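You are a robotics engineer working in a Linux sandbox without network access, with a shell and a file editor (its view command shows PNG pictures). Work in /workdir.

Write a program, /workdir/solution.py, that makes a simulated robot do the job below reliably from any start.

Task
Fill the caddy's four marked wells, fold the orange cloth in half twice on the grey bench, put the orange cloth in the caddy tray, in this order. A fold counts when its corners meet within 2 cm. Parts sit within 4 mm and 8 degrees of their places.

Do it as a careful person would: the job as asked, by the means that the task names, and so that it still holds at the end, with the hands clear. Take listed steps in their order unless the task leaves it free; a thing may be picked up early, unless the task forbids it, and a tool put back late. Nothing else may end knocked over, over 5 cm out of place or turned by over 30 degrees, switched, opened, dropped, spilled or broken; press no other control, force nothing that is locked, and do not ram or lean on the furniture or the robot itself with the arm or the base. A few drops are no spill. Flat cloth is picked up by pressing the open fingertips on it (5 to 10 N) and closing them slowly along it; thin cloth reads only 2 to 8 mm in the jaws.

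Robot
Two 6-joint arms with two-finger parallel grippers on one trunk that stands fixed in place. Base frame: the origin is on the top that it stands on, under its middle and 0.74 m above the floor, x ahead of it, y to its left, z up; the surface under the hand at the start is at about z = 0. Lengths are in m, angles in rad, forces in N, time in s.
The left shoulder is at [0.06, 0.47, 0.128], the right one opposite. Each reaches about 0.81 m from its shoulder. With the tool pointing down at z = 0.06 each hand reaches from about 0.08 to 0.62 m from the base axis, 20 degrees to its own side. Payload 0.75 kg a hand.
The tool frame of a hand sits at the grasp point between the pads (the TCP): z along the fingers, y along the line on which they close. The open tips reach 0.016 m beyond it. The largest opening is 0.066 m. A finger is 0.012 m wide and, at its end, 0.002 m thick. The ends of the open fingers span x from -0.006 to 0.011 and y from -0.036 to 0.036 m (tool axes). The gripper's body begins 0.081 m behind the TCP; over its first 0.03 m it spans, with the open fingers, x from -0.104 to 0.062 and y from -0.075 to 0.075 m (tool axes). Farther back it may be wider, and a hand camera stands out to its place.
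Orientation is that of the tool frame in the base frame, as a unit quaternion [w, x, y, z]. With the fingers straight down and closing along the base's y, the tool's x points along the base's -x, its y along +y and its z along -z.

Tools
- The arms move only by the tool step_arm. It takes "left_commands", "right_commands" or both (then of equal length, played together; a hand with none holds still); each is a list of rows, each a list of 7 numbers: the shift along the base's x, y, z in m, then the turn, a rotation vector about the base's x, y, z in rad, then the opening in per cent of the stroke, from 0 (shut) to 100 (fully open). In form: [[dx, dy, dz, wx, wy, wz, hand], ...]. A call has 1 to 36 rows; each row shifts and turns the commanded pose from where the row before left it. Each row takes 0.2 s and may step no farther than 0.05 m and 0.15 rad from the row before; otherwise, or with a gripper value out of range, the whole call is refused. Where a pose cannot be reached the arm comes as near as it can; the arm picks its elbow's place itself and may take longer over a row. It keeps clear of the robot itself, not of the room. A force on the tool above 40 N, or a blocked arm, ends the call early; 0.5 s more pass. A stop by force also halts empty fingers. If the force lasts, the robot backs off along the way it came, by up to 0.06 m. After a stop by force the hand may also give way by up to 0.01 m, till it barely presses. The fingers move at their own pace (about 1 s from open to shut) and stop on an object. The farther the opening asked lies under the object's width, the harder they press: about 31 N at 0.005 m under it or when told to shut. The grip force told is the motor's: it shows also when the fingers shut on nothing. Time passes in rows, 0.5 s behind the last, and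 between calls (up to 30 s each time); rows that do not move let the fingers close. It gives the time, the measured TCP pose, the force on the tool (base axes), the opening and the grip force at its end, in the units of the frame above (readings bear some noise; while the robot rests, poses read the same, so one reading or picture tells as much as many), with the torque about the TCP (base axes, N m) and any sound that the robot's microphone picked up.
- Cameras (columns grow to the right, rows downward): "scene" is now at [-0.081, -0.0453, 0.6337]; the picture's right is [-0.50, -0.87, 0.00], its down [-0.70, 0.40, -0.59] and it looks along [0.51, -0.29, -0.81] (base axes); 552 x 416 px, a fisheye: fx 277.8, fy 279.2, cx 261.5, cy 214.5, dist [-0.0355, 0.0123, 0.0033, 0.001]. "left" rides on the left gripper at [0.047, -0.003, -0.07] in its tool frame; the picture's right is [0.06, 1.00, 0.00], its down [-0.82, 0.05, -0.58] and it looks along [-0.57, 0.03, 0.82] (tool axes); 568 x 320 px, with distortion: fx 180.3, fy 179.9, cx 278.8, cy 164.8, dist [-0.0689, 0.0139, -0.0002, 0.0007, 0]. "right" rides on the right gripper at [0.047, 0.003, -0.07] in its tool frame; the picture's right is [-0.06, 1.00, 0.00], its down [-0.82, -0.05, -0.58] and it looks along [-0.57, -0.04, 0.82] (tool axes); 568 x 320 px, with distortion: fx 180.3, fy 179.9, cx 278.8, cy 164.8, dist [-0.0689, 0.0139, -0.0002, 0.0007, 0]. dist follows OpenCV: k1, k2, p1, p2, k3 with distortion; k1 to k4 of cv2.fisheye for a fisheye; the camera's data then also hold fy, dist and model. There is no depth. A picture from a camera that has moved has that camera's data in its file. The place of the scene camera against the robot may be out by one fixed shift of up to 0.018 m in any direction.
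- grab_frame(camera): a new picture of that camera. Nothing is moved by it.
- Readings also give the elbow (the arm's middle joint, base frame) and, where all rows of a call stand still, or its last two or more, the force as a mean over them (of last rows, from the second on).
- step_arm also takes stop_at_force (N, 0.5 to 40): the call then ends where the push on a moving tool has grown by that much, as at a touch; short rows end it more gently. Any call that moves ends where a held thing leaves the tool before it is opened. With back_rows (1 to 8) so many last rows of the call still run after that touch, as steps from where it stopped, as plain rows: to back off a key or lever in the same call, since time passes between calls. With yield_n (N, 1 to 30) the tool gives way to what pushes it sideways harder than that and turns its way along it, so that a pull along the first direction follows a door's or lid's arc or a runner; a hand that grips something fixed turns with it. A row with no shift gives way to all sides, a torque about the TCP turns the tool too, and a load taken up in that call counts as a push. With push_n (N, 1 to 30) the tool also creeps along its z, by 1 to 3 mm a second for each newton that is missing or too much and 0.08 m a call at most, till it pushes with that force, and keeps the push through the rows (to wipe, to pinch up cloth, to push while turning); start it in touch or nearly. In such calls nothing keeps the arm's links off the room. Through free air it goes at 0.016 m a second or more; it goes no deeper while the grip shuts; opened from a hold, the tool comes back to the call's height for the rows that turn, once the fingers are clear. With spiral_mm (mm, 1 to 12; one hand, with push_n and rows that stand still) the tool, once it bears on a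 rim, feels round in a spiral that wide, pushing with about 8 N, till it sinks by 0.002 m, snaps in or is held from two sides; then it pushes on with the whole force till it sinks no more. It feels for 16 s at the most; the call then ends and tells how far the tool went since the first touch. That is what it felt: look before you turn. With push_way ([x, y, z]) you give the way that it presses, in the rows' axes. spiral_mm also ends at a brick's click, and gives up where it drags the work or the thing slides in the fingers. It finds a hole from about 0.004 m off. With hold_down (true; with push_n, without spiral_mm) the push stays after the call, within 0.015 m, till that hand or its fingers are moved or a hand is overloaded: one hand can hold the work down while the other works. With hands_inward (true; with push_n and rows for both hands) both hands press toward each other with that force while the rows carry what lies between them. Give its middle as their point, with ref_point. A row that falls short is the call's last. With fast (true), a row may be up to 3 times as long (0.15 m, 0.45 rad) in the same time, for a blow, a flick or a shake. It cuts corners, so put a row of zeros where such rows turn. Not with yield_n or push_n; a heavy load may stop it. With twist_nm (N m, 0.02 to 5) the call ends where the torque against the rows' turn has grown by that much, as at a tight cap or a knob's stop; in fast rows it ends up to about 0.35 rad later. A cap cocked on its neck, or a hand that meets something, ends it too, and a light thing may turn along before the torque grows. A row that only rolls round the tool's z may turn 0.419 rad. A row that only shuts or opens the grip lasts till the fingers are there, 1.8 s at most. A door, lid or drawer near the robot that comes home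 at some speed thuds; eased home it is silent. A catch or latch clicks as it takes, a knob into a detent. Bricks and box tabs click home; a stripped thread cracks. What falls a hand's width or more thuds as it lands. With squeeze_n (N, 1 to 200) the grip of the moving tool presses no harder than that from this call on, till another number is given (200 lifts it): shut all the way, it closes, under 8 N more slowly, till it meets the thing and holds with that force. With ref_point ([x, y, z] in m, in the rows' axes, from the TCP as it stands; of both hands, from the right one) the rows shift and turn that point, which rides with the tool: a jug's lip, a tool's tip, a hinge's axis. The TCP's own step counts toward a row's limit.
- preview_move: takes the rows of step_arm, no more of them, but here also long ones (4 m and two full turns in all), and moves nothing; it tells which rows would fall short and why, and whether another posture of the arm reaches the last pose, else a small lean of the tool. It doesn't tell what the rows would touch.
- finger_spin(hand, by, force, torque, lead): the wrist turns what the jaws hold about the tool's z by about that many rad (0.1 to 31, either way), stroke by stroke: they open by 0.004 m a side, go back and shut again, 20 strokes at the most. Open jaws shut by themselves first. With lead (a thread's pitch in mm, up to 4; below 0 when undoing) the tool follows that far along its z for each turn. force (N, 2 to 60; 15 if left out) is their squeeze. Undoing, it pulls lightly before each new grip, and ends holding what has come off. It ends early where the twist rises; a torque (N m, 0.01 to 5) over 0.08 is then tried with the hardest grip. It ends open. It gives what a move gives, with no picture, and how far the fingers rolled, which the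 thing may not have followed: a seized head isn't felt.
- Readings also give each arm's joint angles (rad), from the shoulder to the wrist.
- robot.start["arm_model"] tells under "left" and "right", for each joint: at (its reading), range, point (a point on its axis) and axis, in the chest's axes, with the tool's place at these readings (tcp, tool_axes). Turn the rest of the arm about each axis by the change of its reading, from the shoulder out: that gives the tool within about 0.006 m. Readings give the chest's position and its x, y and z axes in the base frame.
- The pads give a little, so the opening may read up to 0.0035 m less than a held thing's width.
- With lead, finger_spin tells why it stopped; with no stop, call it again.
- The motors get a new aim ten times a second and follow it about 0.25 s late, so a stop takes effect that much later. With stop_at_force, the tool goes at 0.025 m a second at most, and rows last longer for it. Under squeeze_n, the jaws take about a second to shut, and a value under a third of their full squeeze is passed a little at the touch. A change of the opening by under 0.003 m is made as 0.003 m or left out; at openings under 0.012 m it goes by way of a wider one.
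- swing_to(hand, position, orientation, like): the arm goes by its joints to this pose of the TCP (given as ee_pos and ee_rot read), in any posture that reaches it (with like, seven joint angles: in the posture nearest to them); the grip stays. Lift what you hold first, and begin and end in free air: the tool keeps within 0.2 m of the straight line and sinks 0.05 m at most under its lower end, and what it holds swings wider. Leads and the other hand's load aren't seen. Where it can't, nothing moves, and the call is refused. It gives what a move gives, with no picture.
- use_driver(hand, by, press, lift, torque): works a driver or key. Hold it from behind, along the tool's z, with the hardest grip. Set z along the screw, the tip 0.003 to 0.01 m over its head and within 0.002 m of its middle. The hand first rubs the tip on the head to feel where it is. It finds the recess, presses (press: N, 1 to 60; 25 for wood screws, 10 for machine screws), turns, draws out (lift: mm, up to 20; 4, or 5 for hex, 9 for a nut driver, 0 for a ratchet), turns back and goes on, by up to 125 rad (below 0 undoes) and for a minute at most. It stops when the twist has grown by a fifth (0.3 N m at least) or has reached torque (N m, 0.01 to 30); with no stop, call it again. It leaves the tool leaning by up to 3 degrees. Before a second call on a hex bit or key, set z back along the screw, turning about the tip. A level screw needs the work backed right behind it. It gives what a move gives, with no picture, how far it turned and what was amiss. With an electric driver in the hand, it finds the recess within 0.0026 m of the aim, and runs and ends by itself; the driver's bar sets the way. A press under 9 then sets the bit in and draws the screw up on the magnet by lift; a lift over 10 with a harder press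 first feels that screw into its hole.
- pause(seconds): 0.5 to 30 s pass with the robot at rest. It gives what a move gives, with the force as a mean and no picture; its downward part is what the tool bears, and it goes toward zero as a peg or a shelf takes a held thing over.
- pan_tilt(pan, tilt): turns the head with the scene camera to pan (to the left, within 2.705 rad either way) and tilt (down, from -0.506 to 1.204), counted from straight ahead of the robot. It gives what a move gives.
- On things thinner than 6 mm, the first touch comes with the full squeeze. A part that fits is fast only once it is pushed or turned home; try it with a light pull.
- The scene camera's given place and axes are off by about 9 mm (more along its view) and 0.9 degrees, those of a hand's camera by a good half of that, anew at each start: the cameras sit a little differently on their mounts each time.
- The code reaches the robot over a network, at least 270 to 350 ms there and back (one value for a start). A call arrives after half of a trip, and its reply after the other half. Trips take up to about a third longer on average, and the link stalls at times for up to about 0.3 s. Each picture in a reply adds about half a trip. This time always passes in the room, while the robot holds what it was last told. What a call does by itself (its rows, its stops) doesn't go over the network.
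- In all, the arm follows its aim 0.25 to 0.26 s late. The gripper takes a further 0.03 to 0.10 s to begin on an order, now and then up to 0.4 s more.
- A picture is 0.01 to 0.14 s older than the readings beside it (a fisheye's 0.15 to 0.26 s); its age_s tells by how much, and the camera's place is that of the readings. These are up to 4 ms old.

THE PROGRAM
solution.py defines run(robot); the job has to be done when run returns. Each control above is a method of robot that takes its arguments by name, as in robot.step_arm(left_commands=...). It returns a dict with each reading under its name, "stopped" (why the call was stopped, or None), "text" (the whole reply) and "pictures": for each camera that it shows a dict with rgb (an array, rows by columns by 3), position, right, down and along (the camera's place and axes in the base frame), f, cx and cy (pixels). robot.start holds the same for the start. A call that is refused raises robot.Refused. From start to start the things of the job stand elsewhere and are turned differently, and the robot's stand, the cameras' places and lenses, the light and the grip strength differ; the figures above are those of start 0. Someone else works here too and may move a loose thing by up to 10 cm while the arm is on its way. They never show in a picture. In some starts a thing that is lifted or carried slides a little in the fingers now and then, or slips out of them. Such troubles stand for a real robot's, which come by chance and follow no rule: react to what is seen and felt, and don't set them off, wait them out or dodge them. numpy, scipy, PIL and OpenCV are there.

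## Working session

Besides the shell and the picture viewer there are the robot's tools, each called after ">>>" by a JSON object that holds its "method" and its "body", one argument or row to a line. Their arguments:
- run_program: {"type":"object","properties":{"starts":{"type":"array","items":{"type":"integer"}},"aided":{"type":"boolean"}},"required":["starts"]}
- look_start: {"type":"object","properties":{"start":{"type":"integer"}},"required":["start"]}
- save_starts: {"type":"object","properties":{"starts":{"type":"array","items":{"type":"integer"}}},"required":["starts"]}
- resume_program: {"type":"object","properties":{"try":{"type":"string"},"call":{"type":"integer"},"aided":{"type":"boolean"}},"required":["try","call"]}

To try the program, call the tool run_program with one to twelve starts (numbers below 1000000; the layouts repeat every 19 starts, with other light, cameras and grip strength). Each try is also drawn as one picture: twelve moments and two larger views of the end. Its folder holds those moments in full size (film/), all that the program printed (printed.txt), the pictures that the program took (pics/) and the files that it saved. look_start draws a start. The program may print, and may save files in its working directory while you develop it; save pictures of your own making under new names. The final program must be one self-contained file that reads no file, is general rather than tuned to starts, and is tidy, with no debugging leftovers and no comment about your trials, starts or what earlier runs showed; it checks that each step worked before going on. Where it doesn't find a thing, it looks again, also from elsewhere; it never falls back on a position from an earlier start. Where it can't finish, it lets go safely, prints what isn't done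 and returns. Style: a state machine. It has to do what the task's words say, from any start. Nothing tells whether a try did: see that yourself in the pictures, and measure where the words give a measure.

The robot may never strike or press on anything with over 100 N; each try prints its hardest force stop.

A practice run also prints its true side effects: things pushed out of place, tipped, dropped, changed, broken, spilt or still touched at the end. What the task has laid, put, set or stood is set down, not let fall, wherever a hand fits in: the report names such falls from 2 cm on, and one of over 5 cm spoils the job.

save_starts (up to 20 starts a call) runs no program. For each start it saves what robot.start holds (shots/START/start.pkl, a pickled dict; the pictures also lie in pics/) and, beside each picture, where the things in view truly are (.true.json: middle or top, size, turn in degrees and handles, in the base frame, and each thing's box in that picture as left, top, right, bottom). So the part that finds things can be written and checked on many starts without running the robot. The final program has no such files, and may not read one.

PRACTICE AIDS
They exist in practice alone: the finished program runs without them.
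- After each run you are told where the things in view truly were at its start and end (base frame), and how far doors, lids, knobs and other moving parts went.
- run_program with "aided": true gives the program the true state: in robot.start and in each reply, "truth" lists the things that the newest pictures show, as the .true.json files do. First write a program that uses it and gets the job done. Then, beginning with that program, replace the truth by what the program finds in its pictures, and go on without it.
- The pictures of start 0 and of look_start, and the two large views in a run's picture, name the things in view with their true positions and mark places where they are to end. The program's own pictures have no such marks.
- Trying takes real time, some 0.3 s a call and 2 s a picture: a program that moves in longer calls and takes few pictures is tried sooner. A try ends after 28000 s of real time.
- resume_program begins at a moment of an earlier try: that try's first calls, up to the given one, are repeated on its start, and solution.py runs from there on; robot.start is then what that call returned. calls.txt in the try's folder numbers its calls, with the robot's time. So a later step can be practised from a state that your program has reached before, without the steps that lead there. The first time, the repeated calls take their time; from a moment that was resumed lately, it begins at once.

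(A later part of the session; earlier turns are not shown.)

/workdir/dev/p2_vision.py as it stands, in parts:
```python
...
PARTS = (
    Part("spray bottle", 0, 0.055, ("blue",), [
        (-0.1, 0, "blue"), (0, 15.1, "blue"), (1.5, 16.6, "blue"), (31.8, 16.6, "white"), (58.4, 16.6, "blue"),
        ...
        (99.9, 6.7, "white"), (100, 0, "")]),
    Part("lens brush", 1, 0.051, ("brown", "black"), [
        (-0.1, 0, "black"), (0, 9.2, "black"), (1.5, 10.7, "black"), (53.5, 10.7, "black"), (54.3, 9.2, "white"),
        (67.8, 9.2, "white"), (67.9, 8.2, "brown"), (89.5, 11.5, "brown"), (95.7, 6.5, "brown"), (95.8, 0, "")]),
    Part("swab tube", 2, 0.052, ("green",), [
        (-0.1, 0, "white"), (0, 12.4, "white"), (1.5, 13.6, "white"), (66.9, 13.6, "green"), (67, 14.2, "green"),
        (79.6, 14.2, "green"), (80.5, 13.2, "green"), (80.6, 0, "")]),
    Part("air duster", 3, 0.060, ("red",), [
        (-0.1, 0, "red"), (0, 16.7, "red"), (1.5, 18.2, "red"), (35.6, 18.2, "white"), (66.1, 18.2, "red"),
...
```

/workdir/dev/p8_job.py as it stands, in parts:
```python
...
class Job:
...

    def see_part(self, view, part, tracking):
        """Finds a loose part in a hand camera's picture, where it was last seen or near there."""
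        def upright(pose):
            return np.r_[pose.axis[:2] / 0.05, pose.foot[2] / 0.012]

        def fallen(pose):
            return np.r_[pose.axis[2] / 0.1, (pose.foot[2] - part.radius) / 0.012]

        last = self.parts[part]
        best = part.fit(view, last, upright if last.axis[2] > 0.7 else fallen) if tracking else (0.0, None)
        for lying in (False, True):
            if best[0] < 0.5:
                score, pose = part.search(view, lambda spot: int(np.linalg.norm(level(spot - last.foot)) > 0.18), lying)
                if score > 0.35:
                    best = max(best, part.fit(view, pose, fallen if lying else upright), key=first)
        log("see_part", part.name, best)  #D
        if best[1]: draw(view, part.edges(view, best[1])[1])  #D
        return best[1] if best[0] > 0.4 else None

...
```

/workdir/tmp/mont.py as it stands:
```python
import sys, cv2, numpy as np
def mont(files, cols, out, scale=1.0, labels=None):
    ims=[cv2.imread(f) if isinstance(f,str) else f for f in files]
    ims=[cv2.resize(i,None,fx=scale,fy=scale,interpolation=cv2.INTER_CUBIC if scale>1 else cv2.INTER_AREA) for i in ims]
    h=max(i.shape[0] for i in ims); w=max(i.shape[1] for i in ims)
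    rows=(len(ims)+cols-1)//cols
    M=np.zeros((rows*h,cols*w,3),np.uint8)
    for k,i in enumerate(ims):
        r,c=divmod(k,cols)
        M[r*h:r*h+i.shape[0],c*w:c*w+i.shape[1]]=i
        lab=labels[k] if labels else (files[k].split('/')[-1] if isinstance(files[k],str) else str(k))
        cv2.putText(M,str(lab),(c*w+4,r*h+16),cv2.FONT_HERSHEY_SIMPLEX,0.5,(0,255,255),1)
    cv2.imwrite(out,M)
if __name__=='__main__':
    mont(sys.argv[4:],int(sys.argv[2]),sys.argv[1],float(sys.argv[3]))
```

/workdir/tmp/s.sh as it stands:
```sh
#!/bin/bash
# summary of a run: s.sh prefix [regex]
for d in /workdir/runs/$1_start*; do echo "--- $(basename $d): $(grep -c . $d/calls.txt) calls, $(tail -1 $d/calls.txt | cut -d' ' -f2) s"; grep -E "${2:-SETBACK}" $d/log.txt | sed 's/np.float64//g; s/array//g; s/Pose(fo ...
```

```bash
cd /workdir; tmp/s.sh 012 "SETBACK|DROP|plan|see_part" 100 | sed -E 's/([0-9]\.[0-9][0-9])[0-9]+/\1/g; s/spray bottle/bot/g; s/lens brush/bru/g; s/swab tube/swa/g; s/air duster/can/g; s/see_part/see/g; s/\(\[0\., 0\., 1\.\]\)\)//g; s/[][()]//g' | cut -c1-2300
```

```text
--- 012_start12: 303 calls, 654.0 s
#3 plan bot 5.00 right  0.46, -0.05, 0.00   | #5 see bot 0.76, 0.42 , 0.03, 0.00  0.03, -0.03, 0.99 | #7 see bot 0.66, 0.42, 0.02, 0.00  0.04, -0.03, 0.99 | #11 DROP bot  0.39 -0.04 0.09  | #12 SETBACK dropped | #28 plan bot 4.39 right 0.22, 0.12, 0.   | #30 see bot 0.90, 0.26 , 0.04, 0.02  0.11, -0.98 , 0.10 | #32 see bot 0.79, 0.26, 0.04, 0.02  0.11, -0.98, 0.09 | #51 plan bot 1.89 right  0.46, -0.05, 0.00   | #53 see bot 0.80, 0.20, 0.12, 0.00  0.05, -0.02 , 0.99 | #55 see bot 0.75, 0.21, 0.12, 0.00  0.05, -0.02, 0.99 | #64 SETBACK the wells cannot be made out | #76 plan bot 1.67 right  0.46, -0.05, 0.00   | #78 see bot 0.81, 0.20, 0.12, 0.00  0.05, -0.02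, 0.99 | #80 see bot 0.78, 0.20, 0.12, 0.00  0.05, -0.02, 0.99 | #89 SETBACK the wells cannot be made out | #102 plan bot 2.35 right  0.46, -0.05, 0.00   | #104 see bot 0.82, 0.20 , 0.13, 0.00  0.05, -0.02, 0.9 | #106 see bot 0.71, 0.20, 0.13, 0.00  0.05, -0.02, 0.9 | #113 SETBACK the wells cannot be made out | #126 plan bot 2.93 right  0.46, -0.05, 0.00   | #128 see bot 0.78, 0.20 , 0.14, 0.00  0.04, -0.01, 0.9 | #130 see bot 0.65, 0.20, 0.13, 0.00  0.05, -0.02, 0.9 | #137 SETBACK the wells cannot be made out | #150 plan bot 24.14 left  0.16, -0.04, 0.   | #152 see bot 0.68, 0.22, 0.15, 0.00 -0.08, -0.03, 0.9 | #154 see bot 0.61, 0.21 , 0.14, 0.00 -0.08, -0.03, 0.9 | #170 plan bot 1.07 right  0.46, -0.05, 0.00   | #172 see bot 0.67,  0.14, -0.04, 0.00  0.04, -0.02, 0 | #174 see bot 0.71,  0.14, -0.04 , 0.00   0.04, -0.02, 0 | #201 plan bru 4.48 left 0.22, 0.1 , 0.   | #203 see bru 0.77,  0.32, -0.05, 0.01 -0.75, 0.65, 0.03 | #205 see bru 0.79,  0.32, -0.05, 0.01 -0.76 , 0.64, 0.02 | #212 DROP bru  0.28 -0.02 0.05 | #213 SETBACK dropped | #226 plan bru 3.89 left 0.28, 0.1 , 0.   | #228 see bru 0.77,  0.32, -0.04 , 0.01 -0.74, 0.67 , 0.03 | #230 see bru 0.91,  0.32, -0.04, 0.01 -0.75, 0.66, 0.03 | #250 plan bru inf None None | #250 plan swa 6.56 left  0.16, -0.04, 0.   | #252 see swa 0.93, 0.27, 0.16, 0.00 -0.07, -0.04, 0.99 | #254 see swa 0.96, 0.27, 0.16 , 0.00  -0.08, -0.05, 0.99 | #270 plan bru inf None None | #270 plan swa 1.12 right  0.46, -0.15, 0.00   | #272 see swa 0.90,  0.14, -0.04, 0.00  0.05, -0.02, 0.99 | #274 see swa 0.93,  0.14, -0.04, 0.00   0.04 , -0.02, 0.99 | #303 plan bru inf None None |
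--- 012_start14: 217 calls, 431.3 s
#3 plan bot 1.43 right  0.42, -0.09 , 0.00   | #5 see bot 0.68, 0.33, 0.06, 0.00   0.06, -0.02, 0.99 | #7 see bot 0.72, 0.32, 0.06, 0.00  0.09, -0.03, 0.99 | #11 DROP bot  0.32 -0.07 0.09 | #12 SETBACK dropped | #28 plan bot 4.22 right 0.42, 0. , 0.   | #30 see bot 0.85,  0.30, -0.08, 0.03 -0.02, -0.99, -0 | #32 see bot 0.8,  0.29, -0.09, 0.02 -0.03, -0.99, -0.04  | #48 plan bot 1.14 right  0.42, -0.09 , 0.00   | #50 see bot 0.74, 0.40, 0.01 , 0.00  0.07, -0.05, 0.99 | #52 see bot 0.76, 0.40, 0.01, 0.00   0.07, -0.06, 0.99 | #84 plan bru 6.01 left 0.32, 0.06, 0.   | #86 see bru 0.51, 0.39, 0.09, 0.00 0.01, 0.03, 0.99 | #88 see bru 0.60, 0.39, 0.09 , 0.00 0.00, 0.03, 0.99 | #107 plan bru 2.29 right  0.42, -0.14, 0.00   | #109 see bru 0.77, 0.31, 0.05, 0.00  0.08 , -0.02, 0.99 | #111 see bru 0.69, 0.31, 0.05, 0.00  0.09, -0.04, 0.99 | #141 plan swa 7.64 left 0.32, 0.06, 0.   | #143 see swa 0.85, 0.51 , 0.00, 0.00 0.02, 0.00, 0.99 | #145 see swa 0.87, 0.52, 0.00, 0.00 0.02, 0.00, 0.99 | #163 plan swa 2.12 right  0.42, -0.19, 0.00   | #165 see swa 0.72, 0.31, 0.05, 0.01  0.07, -0.00, 0.99 | #167 see swa 0.80, 0.30, 0.05, 0.00  0.09, -0.03, 0.99 | #171 DROP swa  0.31 -0.05 0.09 | #172 SETBACK dropped | #188 plan swa inf None None | #188 plan can 0.22 right  0.42, -0.24, 0.00   | #190 see can 0.55, 0.22, 0.00, 0.00  0.06, -0.02, 0.99 | #192 see can 0.62, 0.22, 0.00, 0.00  0.07, -0.02, 0.99 | #217 plan swa inf None None | 
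--- 012_start16: 374 calls, 707.9 s
#3 plan bot 1.03 right  0.42, -0.09, 0.00   | #5 see bot 0.73, 0.21, 0.07, 0.00  0.07, -0.03, 0.99 | #7 see bot 0.72,  0.21, 0.07 , -0.00   0.07, -0.03 , 0.99 | #11 DROP bot 0.24 0.01 0.08 | #12 SETBACK dropped | #29 plan bot 3.50 left 0.26 , 0.07 , 0.01 -0., -1., 0. | #31 see bot 0.87, 0.24, 0.01, 0.02 -0.44 , -0.89, 0.01 | #33 see bot 0.81, 0.24, 0.02, 0.01 -0.43, -0.89, 0.01 | #48 plan bot 6.65 right 0.26, 0.08, 0.   | #50 see bot 0.89, 0.27, 0.08, 0.02  -0.09, -0.99, -0.0 | #52 see bot 0.85, 0.26, 0.07, 0.02 -0.09 , -0.99, -0.01 | #71 plan bot 1.07 right  0.42, -0.09, 0.00   | #73 see bot 0.74, 0.23, 0.09, 0.00  0.08, -0.03 , 0.99 | #75 see bot 0.76,  0.23, 0.09, -0.00  0.07, -0.03, 0. | #103 plan bru 2.16 right  0.43, -0.15, 0.00   | #105 see bru 0.68,  0.34, -0.00, 0.00  0.05, -0.06, 0.9 | #107 see bru 0.71,  0.35, -0.01 , -0.00  0.03, -0.06, 0.9 | #111 DROP bru  0.35 -0.01 0.08  | #112 SETBACK dropped | #127 plan bru 2.40 right 0.3 , 0.06, 0.   | #129 see bru 0.86,  0.36, -0.03, -0.00 -0.98, 0.13, 0.1 | #131 see bru 0.86,  0.37, -0.04, -0.00  -0.98, 0.14, 0.1 | #147 plan bru 2.15 right  0.43, -0.15, 0.00   | #149 see bru 0.7, 0.28, 0.07, 0.00  0.06, -0.05, 0.99 | #151 see bru 0.63,  0.28, 0.07, -0.00  0.05, -0.06, 0.99 | #186 plan swa 2.45 right  0.43 , -0.19, 0.00   | #188 see swa 0.92,  0.41, -0.01, -0.00   0.04, -0.04, 0.99 | #190 see swa 0.94,  0.41, -0.01, -0.00  0.04, -0.05, 0.9 | #295 plan can 0.46 right  0.44, -0.24, 0.00   | #297 see can 0.74,  0.12, -0.03, -0.00  0.08, -0.01, 0. | #299 see can 0.70,  0.12 , -0.03, -0.00  0.07, -0.01, 0. | #323 SETBACK the wells cannot be made out | #336 plan can 0.41 right  0.43, -0.24, 0.00   | #338 see can 0.75,  0.11, -0.03, 0.00  0.08, -0.01, 0.9 | #340 see can 0.67,  0.12 , -0.03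, -0.00  0.07 , -0.01, 0. | 
--- 012_start17: 210 calls, 396.0 s
#3 plan bot 1.39 right  0.39, -0.04, 0.00   | #5 see bot 0.62,  0.51, -0.04, -0.00 -0.00, 0.02, 0.9 | #7 see bot 0.8,  0.51, -0.03, -0.00 0.00, 0.02, 0.99 | #31 plan bru 6.07 left 0.4 , 0.06, 0.   | #33 see bru 0.77, 0.24, 0.11, 0.00 0.03, 0.02, 0.99  | #35 see bru 0.64, 0.25, 0.11, 0.00 0.03, 0.02, 0.99 | #51 plan bru 9.76 left 0.16, 0. , 0.   | #53 see bru 0.51, 0.39, 0.05, 0.00 0.03, 0.02, 0.99 | #55 see bru 0.62, 0.39, 0.05, 0.00 0.01, 0.03, 0.99 | #59 DROP bru  0.35 -0.04 0.08 | #60 SETBACK dropped | #78 plan bru inf None None | #78 plan swa 1.17 right  0.41, -0.13, 0.00   | #80 see swa 0.83,  0.30, 0.03, -0.00 -0.00, 0.05, 0.99 | #82 see swa 0.78,  0.30, 0.04, -0.00 -0.00, 0.02, 0.99 | #86 DROP swa 0.30 0.03 0.08  | #87 SETBACK dropped | #101 plan bru inf None None | #101 plan swa inf None None | #101 plan can 0.45 right  0.42, -0.18, 0.00   | #103 see can 0.56,  0.22, 0.03, -0.00 -0.03, 0.04 , 0.99 | #105 see can 0.64,  0.21, 0.04, -0.00 -0.02, 0.04, 0.99 | #139 plan bru inf None None | #139 plan swa 1.57 left 0.26, 0.14, 0.   | #141 see swa 0.93, 0.25, 0.07, 0.00 -0.40, -0.91, 0.02 | #143 see swa 0.89, 0.25, 0.07, 0.01 -0.39, -0.91, 0.04 | #160 plan bru inf None None | #160 plan swa 12.0 left 0.22, 0.02, 0.   | #162 see swa 0.78, 0.24, 0.12, 0.00  0.03, 0.01 , 0.99 | #164 see swa 0.85, 0.24, 0.13, 0.00 0.03, 0.01, 0.99 | #180 plan bru inf None None | #180 plan swa 2.20 right  0.41, -0.13, 0.00   | #182 see swa 0.78,  0.23, 0.00, -0.00 -0.03, 0.04, 0.99 | #184 see swa 0.87,  0.23 , 0.00, -0.00 -0.04 , 0.04, 0.99 | #210 plan bru inf None None | 
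--- 012_start2: 160 calls, 300.7 s
#3 plan bot 1.23 right  0.45, -0.14, 0.00  | #5 see bot 0.79, 0.21, 0.11, 0.00 -0.01, -0.01, 0.99 | #7 see bot 0.82, 0.21, 0.11, 0.00 -0.01, -0.02, 0.99 | #32 plan bru 2.37 right  0.45, -0.19, 0.00   | #34 see bru 0.76,  0.49, -0.03, 0.00 -0.03, -0.03, 0.99 | #36 see bru 0.76,  0.49, -0.03, 0.00 -0.03, -0.03, 0.99 | #42 DROP bru  0.44 -0.10 0.09 | #43 SETBACK dropped | #58 plan bru 6.21 right  0.45, -0.19, 0.00   | #60 see bru 0.7,  0.46, -0.09, 0.00 -0.00 , 0.02, 0.99 | #62 see bru 0.73,  0.46, -0.09, 0.00 -0.00, 0.02, 0.99 | #83 plan swa 2.03 right  0.45, -0.24, 0.00   | #85 see swa 0.89,  0.29, -0.03, 0.00 -0.00, -0.02, 0.99 | #87 see swa 0.89,  0.29, -0.03, 0.00  -0.00, -0.02, 0.99 | #92 DROP swa  0.30 -0.05 0.09 | #93 SETBACK dropped | #104 plan swa 1.85 right  0.45, -0.24, 0.00   | #106 see swa 0.90,  0.32, -0.06, 0.00 -0.00, -0.02, 0.99 | #108 see swa 0.91,  0.32, -0.06, 0.00 -0.01, -0.01, 0.99 | #133 plan can 0.47 right  0.45, -0.29, 0.00   | #135 see can 0.73,  0.21, -0.02, 0.00   0.00, -0.01 , 0.9 | #137 see can 0.78,  0.21, -0.02, 0.00 -0.00, -0.01, 0.9 | 
--- 012_start3: 163 calls, 323.0 s
#3 plan can 0.36 right  0.39 , -0.15, 0.00   | #5 see can 0.60, 0.34, 0.00 , 0.00  0.07, -0.03, 0.99 | #7 see can 0.59,  0.35, -0.00, 0.00   0.07, -0.03, 0.99 | #12 DROP can  0.38 -0.03 0.09 | #13 SETBACK dropped | #18 SETBACK stopped in row 5 right hand: the force on the tool passed its limit at 40 N the readi | #24 plan can 0.22 right  0.39 , -0.15, 0.00   | #26 see can 0.67,  0.38, -0.00, 0.00  0.07, -0.03, 0.99 | #28 see can 0.71,  0.38, -0.00, 0.00  0.07, -0.03 , 0.99 | #35 SETBACK stopped in row 8 right hand: the held thing left the tool; the commanded pose is now t | #39 plan can 0.66 right  0.39 , -0.15, 0.00   | #41 see can 0.58,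  0.39, -0.08, 0.00  0.05, -0.03, 0.99 | #43 see can 0.53,  0.40, -0.09, 0.00  0.05, -0.04, 0.99 | #68 plan swa 2.38 right  0.40, -0.20, 0.00   | #70 see swa 0.88,  0.52, -0.02, 0.00   0.06, -0.03, 0.99 | #72 see swa 0.89,  0.53, -0.02, 0.00  0.05, -0.04, 0.99 | #79 DROP swa  0.52 -0.11 0.08 | #80 SETBACK dropped | #96 plan swa inf None None | #96 plan bru 0.67 right  0.42 , -0.24, 0.00   | #98 see bru 0.77,  0.17, -0.07, -0.00 0.02, 0.00, 0.99 | #100 see bru 0.78,  0.17, -0.06, -0.00  0.01, -0.00, 0. | #126 plan swa inf None None | #126 plan bot 1.44 right  0.44, -0.29, 0.00   | #128 see bot 0.71,  0.18, -0.15, 0.00  0.06, -0.02, 0.99 | #130 see bot 0.70,  0.19 , -0.15, 0.00   0.06, -0.02 , 0 | #163 plan swa inf None None | 
--- 012_start4: 242 calls, 480.4 s
#3 plan bot 1.27 right  0.57, -0.10, 0.00   | #5 see bot 0.84, 0.35, 0.00, 0.00 -0.00, -0.00, 1.  | #7 see bot 0.76, 0.35 , 0.01, 0.  -0.01 , 0.00, 0.99 | #13 DROP bot  0.41 -0.07 0.09 | #14 SETBACK dropped | #30 plan bot inf None None | #30 plan bru 1.48 right  0.57, -0.15, 0.00  | #32 see bru 0.78, 0.12, 0.05, 0.00  0.01, -0.02, 0.99 | #34 see bru 0.66, 0.12, 0.05, 0.00  0.00, -0.02, 0.99 | #41 DROP bru 0.13 0.04 0.08 | #42 SETBACK dropped | #58 plan bot inf None None | #58 plan bru 2.94 left 0.16 , 0.09 , 0.01 -0., -1., 0. | #60 see bru 0.61, 0.14, 0.04, 0.01  0.34, -0.94, 0.00 | #62 see bru 0.90, 0.14, 0.04, 0.01  0.34 , -0.93, 0.04 | #77 plan bot inf None None | #77 plan bru 2.95 left 0.15 , 0.18, 0.01  0.58, -0.80 , 0.  | #79 see bru 0.83, 0.16, 0.08, 0.01  0.00, -1. , 0.00 | #81 see bru 0.95, 0.16 , 0.08, 0.01  0.00, -0.99, 0.03 | #97 plan bot inf None None | #97 plan bru 0.94 left 0.18, 0.18, 0.   | #99 see bru 0.88, 0.15 , 0.17, 0.00  0.60, -0.78, 0.10 | #101 see bru 0.86, 0.15, 0.17, 0.00  0.59, -0.79, 0.08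 | #118 plan bot inf None None | #118 plan bru 18.06 left 0.28, 0. , 0.   | #120 see bru 0.55, 0.19, 0.17, 0.00  -0.01, 0.01, 0.99 | #122 see bru 0.55, 0.19, 0.17, 0.00 -0.02, 0.03, 0.99  | #138 plan bot inf None None | #138 plan bru 2.27 right  0.57, -0.15, 0.00  | #140 see bru 0.85, 0.28, 0.00, 0.00  0.02, -0.03, 0.99 | #142 see bru 0.70, 0.28 , 0.00, 0.00  0.01, -0.02, 0.99 | #165 plan bot inf None None | #165 plan swa 2.05 right  0.57, -0.20, 0.00   | #167 see swa 0.86,  0.27, -0.08, 0.00  0.01, -0.01, 0.99 | #169 see swa 0.91,  0.27, -0.08, 0.00   0.00, -0.00 , 1.  | #210 plan bot inf None None | #210 plan can 0.37 right  0.56, -0.25 , 0.00   | #212 see can 0.68,  0.19, -0.05, -0.00 0.00, 0.00 , 1.  | #214 see can 0.60,  0.19, -0.05, -0.00 0.00, 0.00, 1.  | #242 plan bot inf None None | 
--- 012_start9: 231 calls, 465.4 s
#3 plan bot 1.02 right  0.43, -0.09, 0.00   | #5 see bot 0.72,  0.49, -0.13, 0.00 -0.01, 0.01, 0.99 | #7 see bot 0.66,  0.49, -0.13, 0.00 -0.01, 0.01, 0.99 | #12 DROP bot  0.40 -0.15 0.09 | #13 SETBACK dropped | #30 plan bot inf None None | #30 plan bru 4.03 right  0.43, -0.13, 0.00   | #32 see bru 0.73,  0.10, -0.08, 0.00 -0.01, -0.02, 0.99 | #34 see bru 0.70,  0.09, -0.08, 0.00 -0.00, -0.03, 0.99 | #38 DROP bru  0.21 -0.12 0.09  | #39 SETBACK dropped | #59 plan bot 5.13 right  0.57, -0.24, 0.01 -0.58, 0.80 , 0.  | #61 see bot 0.71,  0.38, -0.15, 0.04  0.99, -0.03, 0.03 | #63 see bot 0.76,  0.38, -0.15, 0.04  0.99, -0.02, -0 | #78 plan bot inf None None | #78 plan bru 7.82 right  0.21 , -0.04, 0.01 0.58, 0.80 , 0.  | #80 see bru 0.76,  0.23, -0.12, 0.01  0.10, -0.99, 0.03  | #82 see bru 0.72,  0.23, -0.12, 0.01  0.10, -0.99, 0.01 | #96 plan bot inf None None | #96 plan bru 3.17 left 0.28, 0.02, 0.   | #98 see bru 0.92,  0.20 , -0.03, 0.00 0.61, 0.78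, 0.10 | #100 see bru 0.89,  0.20 , -0.03, 0.00 0.61, 0.78, 0.05 | #117 plan bot inf None None | #117 plan bru 1.21 right  0.43, -0.13, 0.00   | #119 see bru 0.44, 0.29 , 0.01, 0.00 -0.02, -0.01, 0.99 | #121 see bru 0.66, 0.28, 0.01, 0.00 -0.02, -0.01, 0.99 | #168 plan bot inf None None | #168 plan swa 1.82 right  0.43, -0.18, 0.00   | #170 see swa 0.89, 0.18, 0.06, 0.01 -0.01, -0.02, 0.99 | #172 see swa 0.90, 0.17, 0.06 , 0.00 -0.01, -0.02, 0.99 | #199 plan bot inf None None | #199 plan can 0.92 right  0.43, -0.23, 0.00   | #201 see can 0.79,  0.49, -0.02, 0.00 -0.01, 0.00, 0.99 | #203 see can 0.82,  0.49, -0.02, 0.00  -0.01, 0.00, 0.99 | #231 plan bot inf None None | 
```

```bash
cd /workdir; grep "^#64 \|^#63 \|^#62 " runs/012_start12/log.txt | cut -c1-150 | grep -v STATE; awk '/^#190 /,/^#295 /' runs/012_start16/log.txt | grep "OFFSET\|see_caddy\|caddy search" | cut -c1-90 | head -40;  python3 tmp/mont.py tmp/a.png 3 0.6 runs/012_start12/d0064.jpg runs/012_start12/d0089.jpg $(ls runs/012_start16/d02[0-1]*.jpg | head -3) runs/012_start16/d0323.jpg
```

```text
#62 see_held 0.7 [31.8  0.  44.9] -> [31.5  1.6 45.9] [-31.5  -2.9 -47.8]
#63    move right [ 0.4635 -0.0539  0.1396] lag [-0.1  1.6  1.4] [ 0.1  0.2 -0. ] F [7.6, 7.9, 2.1] 0.0332 20.8
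#64 see_held 0.71 [31.5  1.6 45.9] -> [31.5  1.6 45.9] [-31.5  -2.9 -47.8]
#64 caddy search 0.04665012619235086
#64 see_caddy 3 [ 0.4621 -0.0541  0.028 ] [0. 0.]
#64 SETBACK the wells cannot be made out
#200 caddy search 0.3293994204029
#200 see_caddy 70 [ 0.4118 -0.1846  0.0292] [ 3.5 -4.1]
#202 see_caddy 53 [ 0.4191 -0.1897  0.0312] [ 3.7 -4.6]
#202 OFFSET [-9.3 -7.9 31.4] [0.1 0.2]
#207 see_caddy 49 [ 0.4223 -0.1925  0.0315] [ 3.6 -4.6]
#207 OFFSET [-3.6 -3.7  2.4] [0.2 0.2]
#211 see_caddy 50 [ 0.4225 -0.1921  0.0321] [ 3.6 -4.7]
#211 OFFSET [-1.3  0.7  4.3] [0.2 0.1]
#215 see_caddy 52 [ 0.4225 -0.1922  0.0321] [ 3.6 -4.6]
#215 OFFSET [-0.7  0.   2.1] [-0.   0.4]
#217 see_caddy 45 [ 0.4228 -0.1928  0.0319] [ 3.5 -4.6]
#217 OFFSET [-5.6  5.9  0.5] [-0.2 -1.1]
#219 see_caddy 59 [ 0.4215 -0.1906  0.0324] [ 3.3 -4.7]
#219 OFFSET [ 0.2 -2.7 12.8] [-0.2 -0. ]
#223 see_caddy 53 [ 0.4223 -0.1922  0.0319] [ 3.3 -4.7]
#223 OFFSET [-2.3 -1.8  5. ] [ 0.9 -1.6]
#228 see_caddy 53 [ 0.4222 -0.1915  0.0322] [ 3.3 -4.7]
#228 OFFSET [-1.2 -0.9  4.7] [ 0.1 -0. ]
#232 see_caddy 49 [ 0.4219 -0.1911  0.0324] [ 3.3 -4.7]
#232 OFFSET [-2.2  1.2  5.7] [ 0. -0.]
#236 see_caddy 54 [ 0.4218 -0.1917  0.032 ] [ 3.2 -4.7]
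#236 OFFSET [-2.2 -0.5  4.2] [-0.1  0.3]
#240 see_caddy 54 [ 0.422  -0.1916  0.0322] [ 3.2 -4.6]
#240 OFFSET [-1.4 -0.7  4.8] [ 0.1 -0. ]
#242 see_caddy 52 [ 0.4226 -0.1923  0.0321] [ 3.2 -4.7]
#242 OFFSET [-4.5  1.5  0.4] [ 0.2 -0.6]
#244 see_caddy 59 [ 0.4213 -0.1904  0.0322] [ 3.2 -4.7]
#244 OFFSET [ 2.1 -7.1 13.3] [-1.   1.4]
#248 see_caddy 52 [ 0.4218 -0.1915  0.0323] [ 3.2 -4.7]
#248 OFFSET [-3.4  0.7  4.6] [-0.3 -0.6]
#251 see_caddy 54 [ 0.422  -0.1916  0.0324] [ 3.2 -4.7]
#251 OFFSET [-0.3 -0.1  5.5] [-0.1 -0.6]
#253 see_caddy 50 [ 0.4226 -0.1923  0.0322] [ 3.2 -4.7]
#253 OFFSET [-5.   3.5  0.5] [ 1.  -1.4]
#255 see_caddy 57 [ 0.4214 -0.1906  0.0323] [ 3.2 -4.7]
#255 OFFSET [ 1.7 -6.  11.7] [-1.1  1.3]
#259 see_caddy 55 [ 0.422  -0.1915  0.0323] [ 3.2 -4.6]
#259 OFFSET [-1.4 -0.8  4.3] [-0.  -0.4]
#263 see_caddy 52 [ 0.4223 -0.1917  0.0324] [ 3.2 -4.7]
#263 OFFSET [ 0.7 -1.7  3.1] [-0.2 -0.2]
```

View /workdir/tmp/a.png

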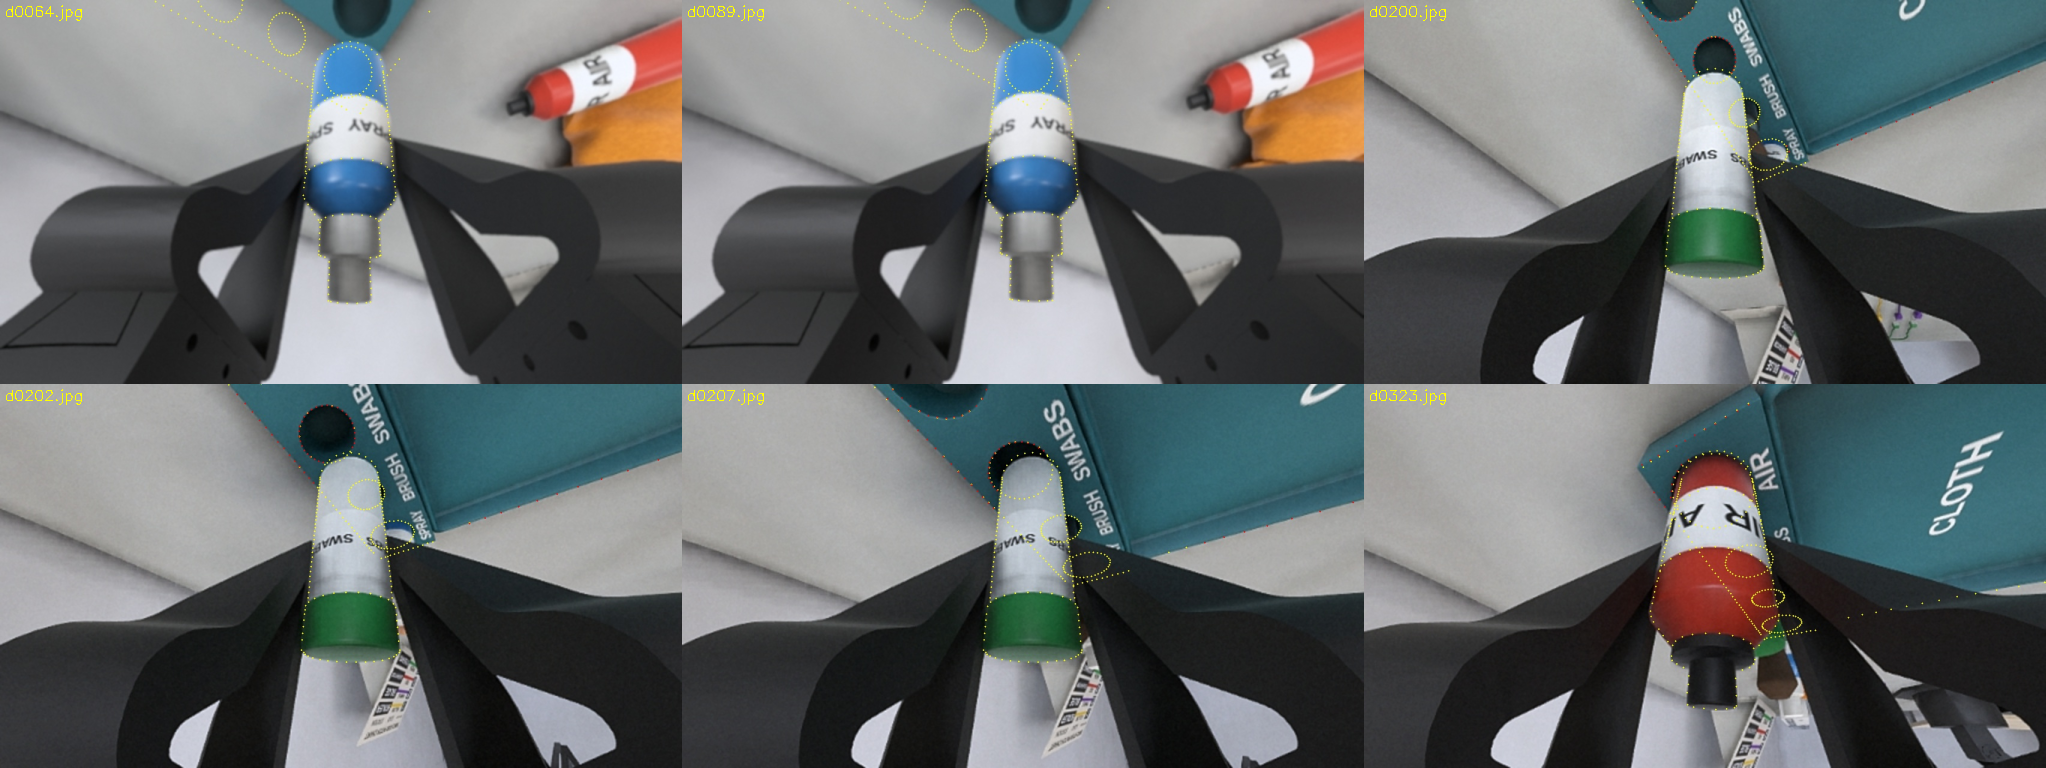

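```bash
cd /workdir; ls; ls dev; wc -l dev/p*.py; cat dev/p1_base.py
```

```text
dev
pics
runs
shots
solution.py
start0
tmp
build.sh
e1.py
e2.py
lib0.py
p1_base.py
p2_vision.py
p3_arms.py
p4_parts.py
p7_dbg.py
p8_job.py
x_drop.py
  223 dev/p1_base.py
  338 dev/p2_vision.py
  196 dev/p3_arms.py
   68 dev/p4_parts.py
   21 dev/p7_dbg.py
  426 dev/p8_job.py
 1272 total
"""Fill the caddy's wells, fold the cloth twice and lay it in the caddy's tray."""
from collections import Counter, namedtuple

import cv2
import numpy as np
from scipy.spatial.transform import Rotation

# ---------------------------------------------------------------- geometry

UP = np.array([0.0, 0.0, 1.0])
HANDS = ("left", "right")
SHOULDER = {"left": np.array([0.06, 0.47, 0.128]), "right": np.array([0.06, -0.47, 0.128])}
UPPER_ARM, FOREARM, WRIST_TO_TCP = 0.3059, 0.3, 0.2
SLACK = np.array([0.015, 0.045, 0.03, 0.012, 0.018, 0.016])     # more than friction lets each joint trail by
STROKE = 0.066
TIP = np.array([0.003, 0.0, 0.016])         # middle of the fingertips, tool axes
WALL_X, TALL = 0.72, 0.5
POLE = np.array([[0.0, 0.0, 0.045, TALL]])  # the head's pole as an obstacle: x, y, radius, top


def first(pair):
    return pair[0]


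def unit(v):
    return v / (np.linalg.norm(v, axis=-1, keepdims=True) + 1e-12)


def wrap(angle):
    return (angle + np.pi) % (2 * np.pi) - np.pi


def level(v, z=0.0):
    """The same place on the bench, at height z."""
    return np.array([v[0], v[1], z])


def way(angle):
    return np.array([np.cos(angle), np.sin(angle), 0.0])


def bearing(v):
    return np.arctan2(v[1], v[0])


def turn(rotvec):
    return Rotation.from_rotvec(rotvec).as_matrix()


def turn_between(start, end):
    return Rotation.from_matrix(end @ start.T).as_rotvec()


def tool_axes(yaw, lean=0.0, toward=None):
    """Fingers down, the camera facing along yaw, then the fingers leant toward a bearing."""
    toward = yaw if toward is None else toward
    return turn(lean * way(toward - np.pi / 2)) @ turn(yaw * UP) @ np.diag([-1.0, 1.0, -1.0])


def other_hand(hand):
    return HANDS[1 - HANDS.index(hand)]


def outward(hand, point):
    return bearing(point - SHOULDER[hand])


def reachable(hand, point, axes, span=0.585):
    """Whether the arm holds this pose elbow-up, clear of its joint limits and of a straight wrist."""
    wrist = point - WRIST_TO_TCP * axes[:, 2] - SHOULDER[hand]
    reach = np.linalg.norm(wrist)
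    if not 0.17 < reach < span:
        return False
    slope = np.arctan2(np.hypot(wrist[0], wrist[1]), wrist[2])
    fore = slope + np.arccos((FOREARM ** 2 + reach ** 2 - UPPER_ARM ** 2) / (2 * FOREARM * reach))
    m = (turn(bearing(wrist) * UP) @ turn([0, fore, 0])).T @ axes
    roll, pitch, spin = np.arctan2(m[1, 2], m[0, 2]), np.arccos(m[2, 2]), np.arctan2(m[2, 1], -m[2, 0])
    return abs(bearing(wrist)) < 2.2 and abs(roll) < 1.5 and 0.25 < pitch < 2.1 and abs(spin) < 2.85


def within_reach(hand, point, axes):
    """The pose, with the fingers leant outward as far as the arm needs to get to the point."""
    out = point - SHOULDER[hand]
    for _ in range(30):
        if np.linalg.norm(out - WRIST_TO_TCP * axes[:, 2]) > 0.592:
            axes = turn(0.04 * np.cross(axes[:, 2], unit(out))) @ axes
    return point, axes


# ---------------------------------------------------------------- pictures

# hue range in degrees, least saturation, range of brightness (the bench has 1)
COLOURS = {
    "teal": (178, 201, 0.25, 0.0, 1.2),
    "blue": (203, 222, 0.30, 0.3, 1.6),
    "green": (115, 155, 0.30, 0.25, 1.4),
    "red": (-10, 13, 0.35, 0.3, 1.5),
    "brown": (12, 40, 0.22, 0.15, 0.66),
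    "orange": (16, 38, 0.30, 0.15, 2.0),
}


class View:
    """One picture with its camera model; the colours are balanced so that the bench is white."""

    def __init__(self, shot):
        self.origin = np.array(shot["position"], float)
        self.axes = np.array([shot["right"], shot["down"], shot["along"]], float)
        self.focal = np.array([shot["f"], shot["fy"]])
        self.centre = np.array([shot["cx"], shot["cy"]])
        self.dist = np.array(shot["dist"], float)
        self.fisheye = shot["model"] == "fisheye"
        rgb = np.asarray(shot["rgb"], np.float32)
        self.height, self.width = rgb.shape[:2]
        some = rgb[::3, ::3].reshape(-1, 3)
        top = some.max(1)
        grey = some[(top > 90) & (top < 250) & (some.min(1) > 0.68 * top)]
        self.rgb = rgb / (np.median(grey, 0) if len(grey) > 50 else np.float32(170))
        self.hue, self.sat, self.val = cv2.split(
            cv2.cvtColor(cv2.GaussianBlur(self.rgb, (0, 0), 0.8), cv2.COLOR_RGB2HSV))
        self.free = np.ones((self.height, self.width), bool)        # pixels that nothing known covers

    def mask(self, colour, strict=1.0):
        if colour == "white":
            return (self.sat < 0.2) & (self.val > 0.55)
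        if colour == "black":
            return (self.sat < 0.3) & (self.val < 0.5)
        low, high, sat, dark, bright = COLOURS[colour]
        tinted = ((self.hue - low) % 360 < high - low) & (self.sat > strict * sat)
        return tinted & (self.val > dark) & (self.val < bright)

    def project(self, points):
        local = (np.asarray(points) - self.origin) @ self.axes.T
        xy = local[..., :2] / np.maximum(local[..., 2:], 1e-3)
        r2 = (xy ** 2).sum(-1, keepdims=True)
        k = self.dist
        if self.fisheye:
            r = np.sqrt(r2) + 1e-9
            t = np.arctan(r)
            xy = xy * t * np.polyval([*k[::-1], 1.0], t * t) / r
        else:
            r2 = np.minimum(r2, 6.0)
            skew = 2 * xy * (xy @ k[[3, 2]])[..., None] + r2 * k[[3, 2]]
            xy = xy * (1 + r2 * (k[0] + r2 * (k[1] + r2 * k[4]))) + skew
        return xy * self.focal + self.centre

    def rays(self, pixels):
        pixels = np.asarray(pixels, float).reshape(-1, 1, 2)
        matrix = np.diag([*self.focal, 1.0])
        matrix[:2, 2] = self.centre
        undo = cv2.fisheye.undistortPoints if self.fisheye else cv2.undistortPoints
        xy = undo(pixels, matrix, self.dist).reshape(-1, 2)
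        return unit(np.c_[xy, np.ones(len(xy))] @ self.axes)

    def on_plane(self, pixels, z=0.0):
        rays = self.rays(pixels)
        return self.origin + rays * ((z - self.origin[2]) / np.minimum(rays[:, 2:], -0.05))

    def inside(self, pixels, margin=2):
        return ((pixels >= margin) & (pixels < np.array([self.width, self.height]) - 1 - margin)).all(-1)

    def sample(self, image, pixels):
        """Values of an image at a two-dimensional array of pixel positions; 0 beyond the picture."""
        pixels = np.asarray(pixels, np.float32)
        return cv2.remap(image.astype(np.float32), pixels[..., 0], pixels[..., 1], cv2.INTER_LINEAR)

    def holds(self, mask, pixels):
        return self.sample(mask, pixels[None])[0] > 0.5

    def snap(self, signal, pixels, normals, reach):
        """Moves each pixel along its normal to where the signal falls most steeply; also gives that fall."""
        steps = np.arange(-reach - 1.0, reach + 1.25, 0.5)
        along = normals[:, ::-1] * [1, -1]
        lines = pixels[:, None] + steps[:, None] * normals[:, None]
        profile = sum(self.sample(signal, lines + side * along[:, None]) for side in (-1, 0, 1)) / 3
        fall = profile[:, :-3] - profile[:, 3:]
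        fall = np.linalg.norm(fall, axis=-1) if fall.ndim == 3 else fall
        middle = steps[:-3] + 0.75
        best = (fall * (1 - 0.4 * (middle / reach) ** 2))[:, 1:-1].argmax(1) + 1
        before, peak, after = (fall[np.arange(len(best)), best + i] for i in (-1, 0, 1))
        shift = np.clip(0.5 * (after - before) / np.maximum(2 * peak - before - after, 1e-6), -1, 1)
        return pixels + (middle[best] + 0.5 * shift)[:, None] * normals, peak

    def normals(self, points, tangents, away):
        """Picture normals of edges through points, on the side to which away points."""
        pixels = self.project(points)
        normals = unit(self.project(points + 1e-3 * tangents) - pixels)[:, ::-1] * [1, -1]
        side = ((self.project(points + 1e-3 * away) - pixels) * normals).sum(1, keepdims=True)
        return pixels, normals * np.where(side < 0, -1, 1)


class Plan:
    """A square grid over a level plane, onto which pictures are laid out as seen from above."""

    def __init__(self, middle, half, cell, z=0.0):
        self.cell, self.size = cell, 2 * int(half / cell) + 1
        self.corner = np.array(middle[:2]) - cell * (self.size // 2)
        grid = np.stack(np.meshgrid(*[np.arange(self.size)] * 2), -1)
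        self.points = np.dstack([self.place(grid), np.full(grid.shape[:2], z)])

    def place(self, cells):
        return self.corner + np.asarray(cells) * self.cell

    def cells(self, points):
        return (np.asarray(points)[..., :2] - self.corner) / self.cell

    def lay(self, view, image):
        return view.sample(image, view.project(self.points))

    def fill(self, polygon):
        image = np.zeros((self.size, self.size), np.uint8)
        return cv2.fillPoly(image, [np.int32(np.round(16 * self.cells(polygon)))], 1, shift=4)


def hull(points):
    return cv2.convexHull(np.float32(points)[:, :2].copy())[:, 0].astype(float)


def ring(count, start=0.0, end=2 * np.pi):
    angles = start + (np.arange(count) + 0.5) * (end - start) / count
    return np.c_[np.cos(angles), np.sin(angles), np.zeros(count)]
```

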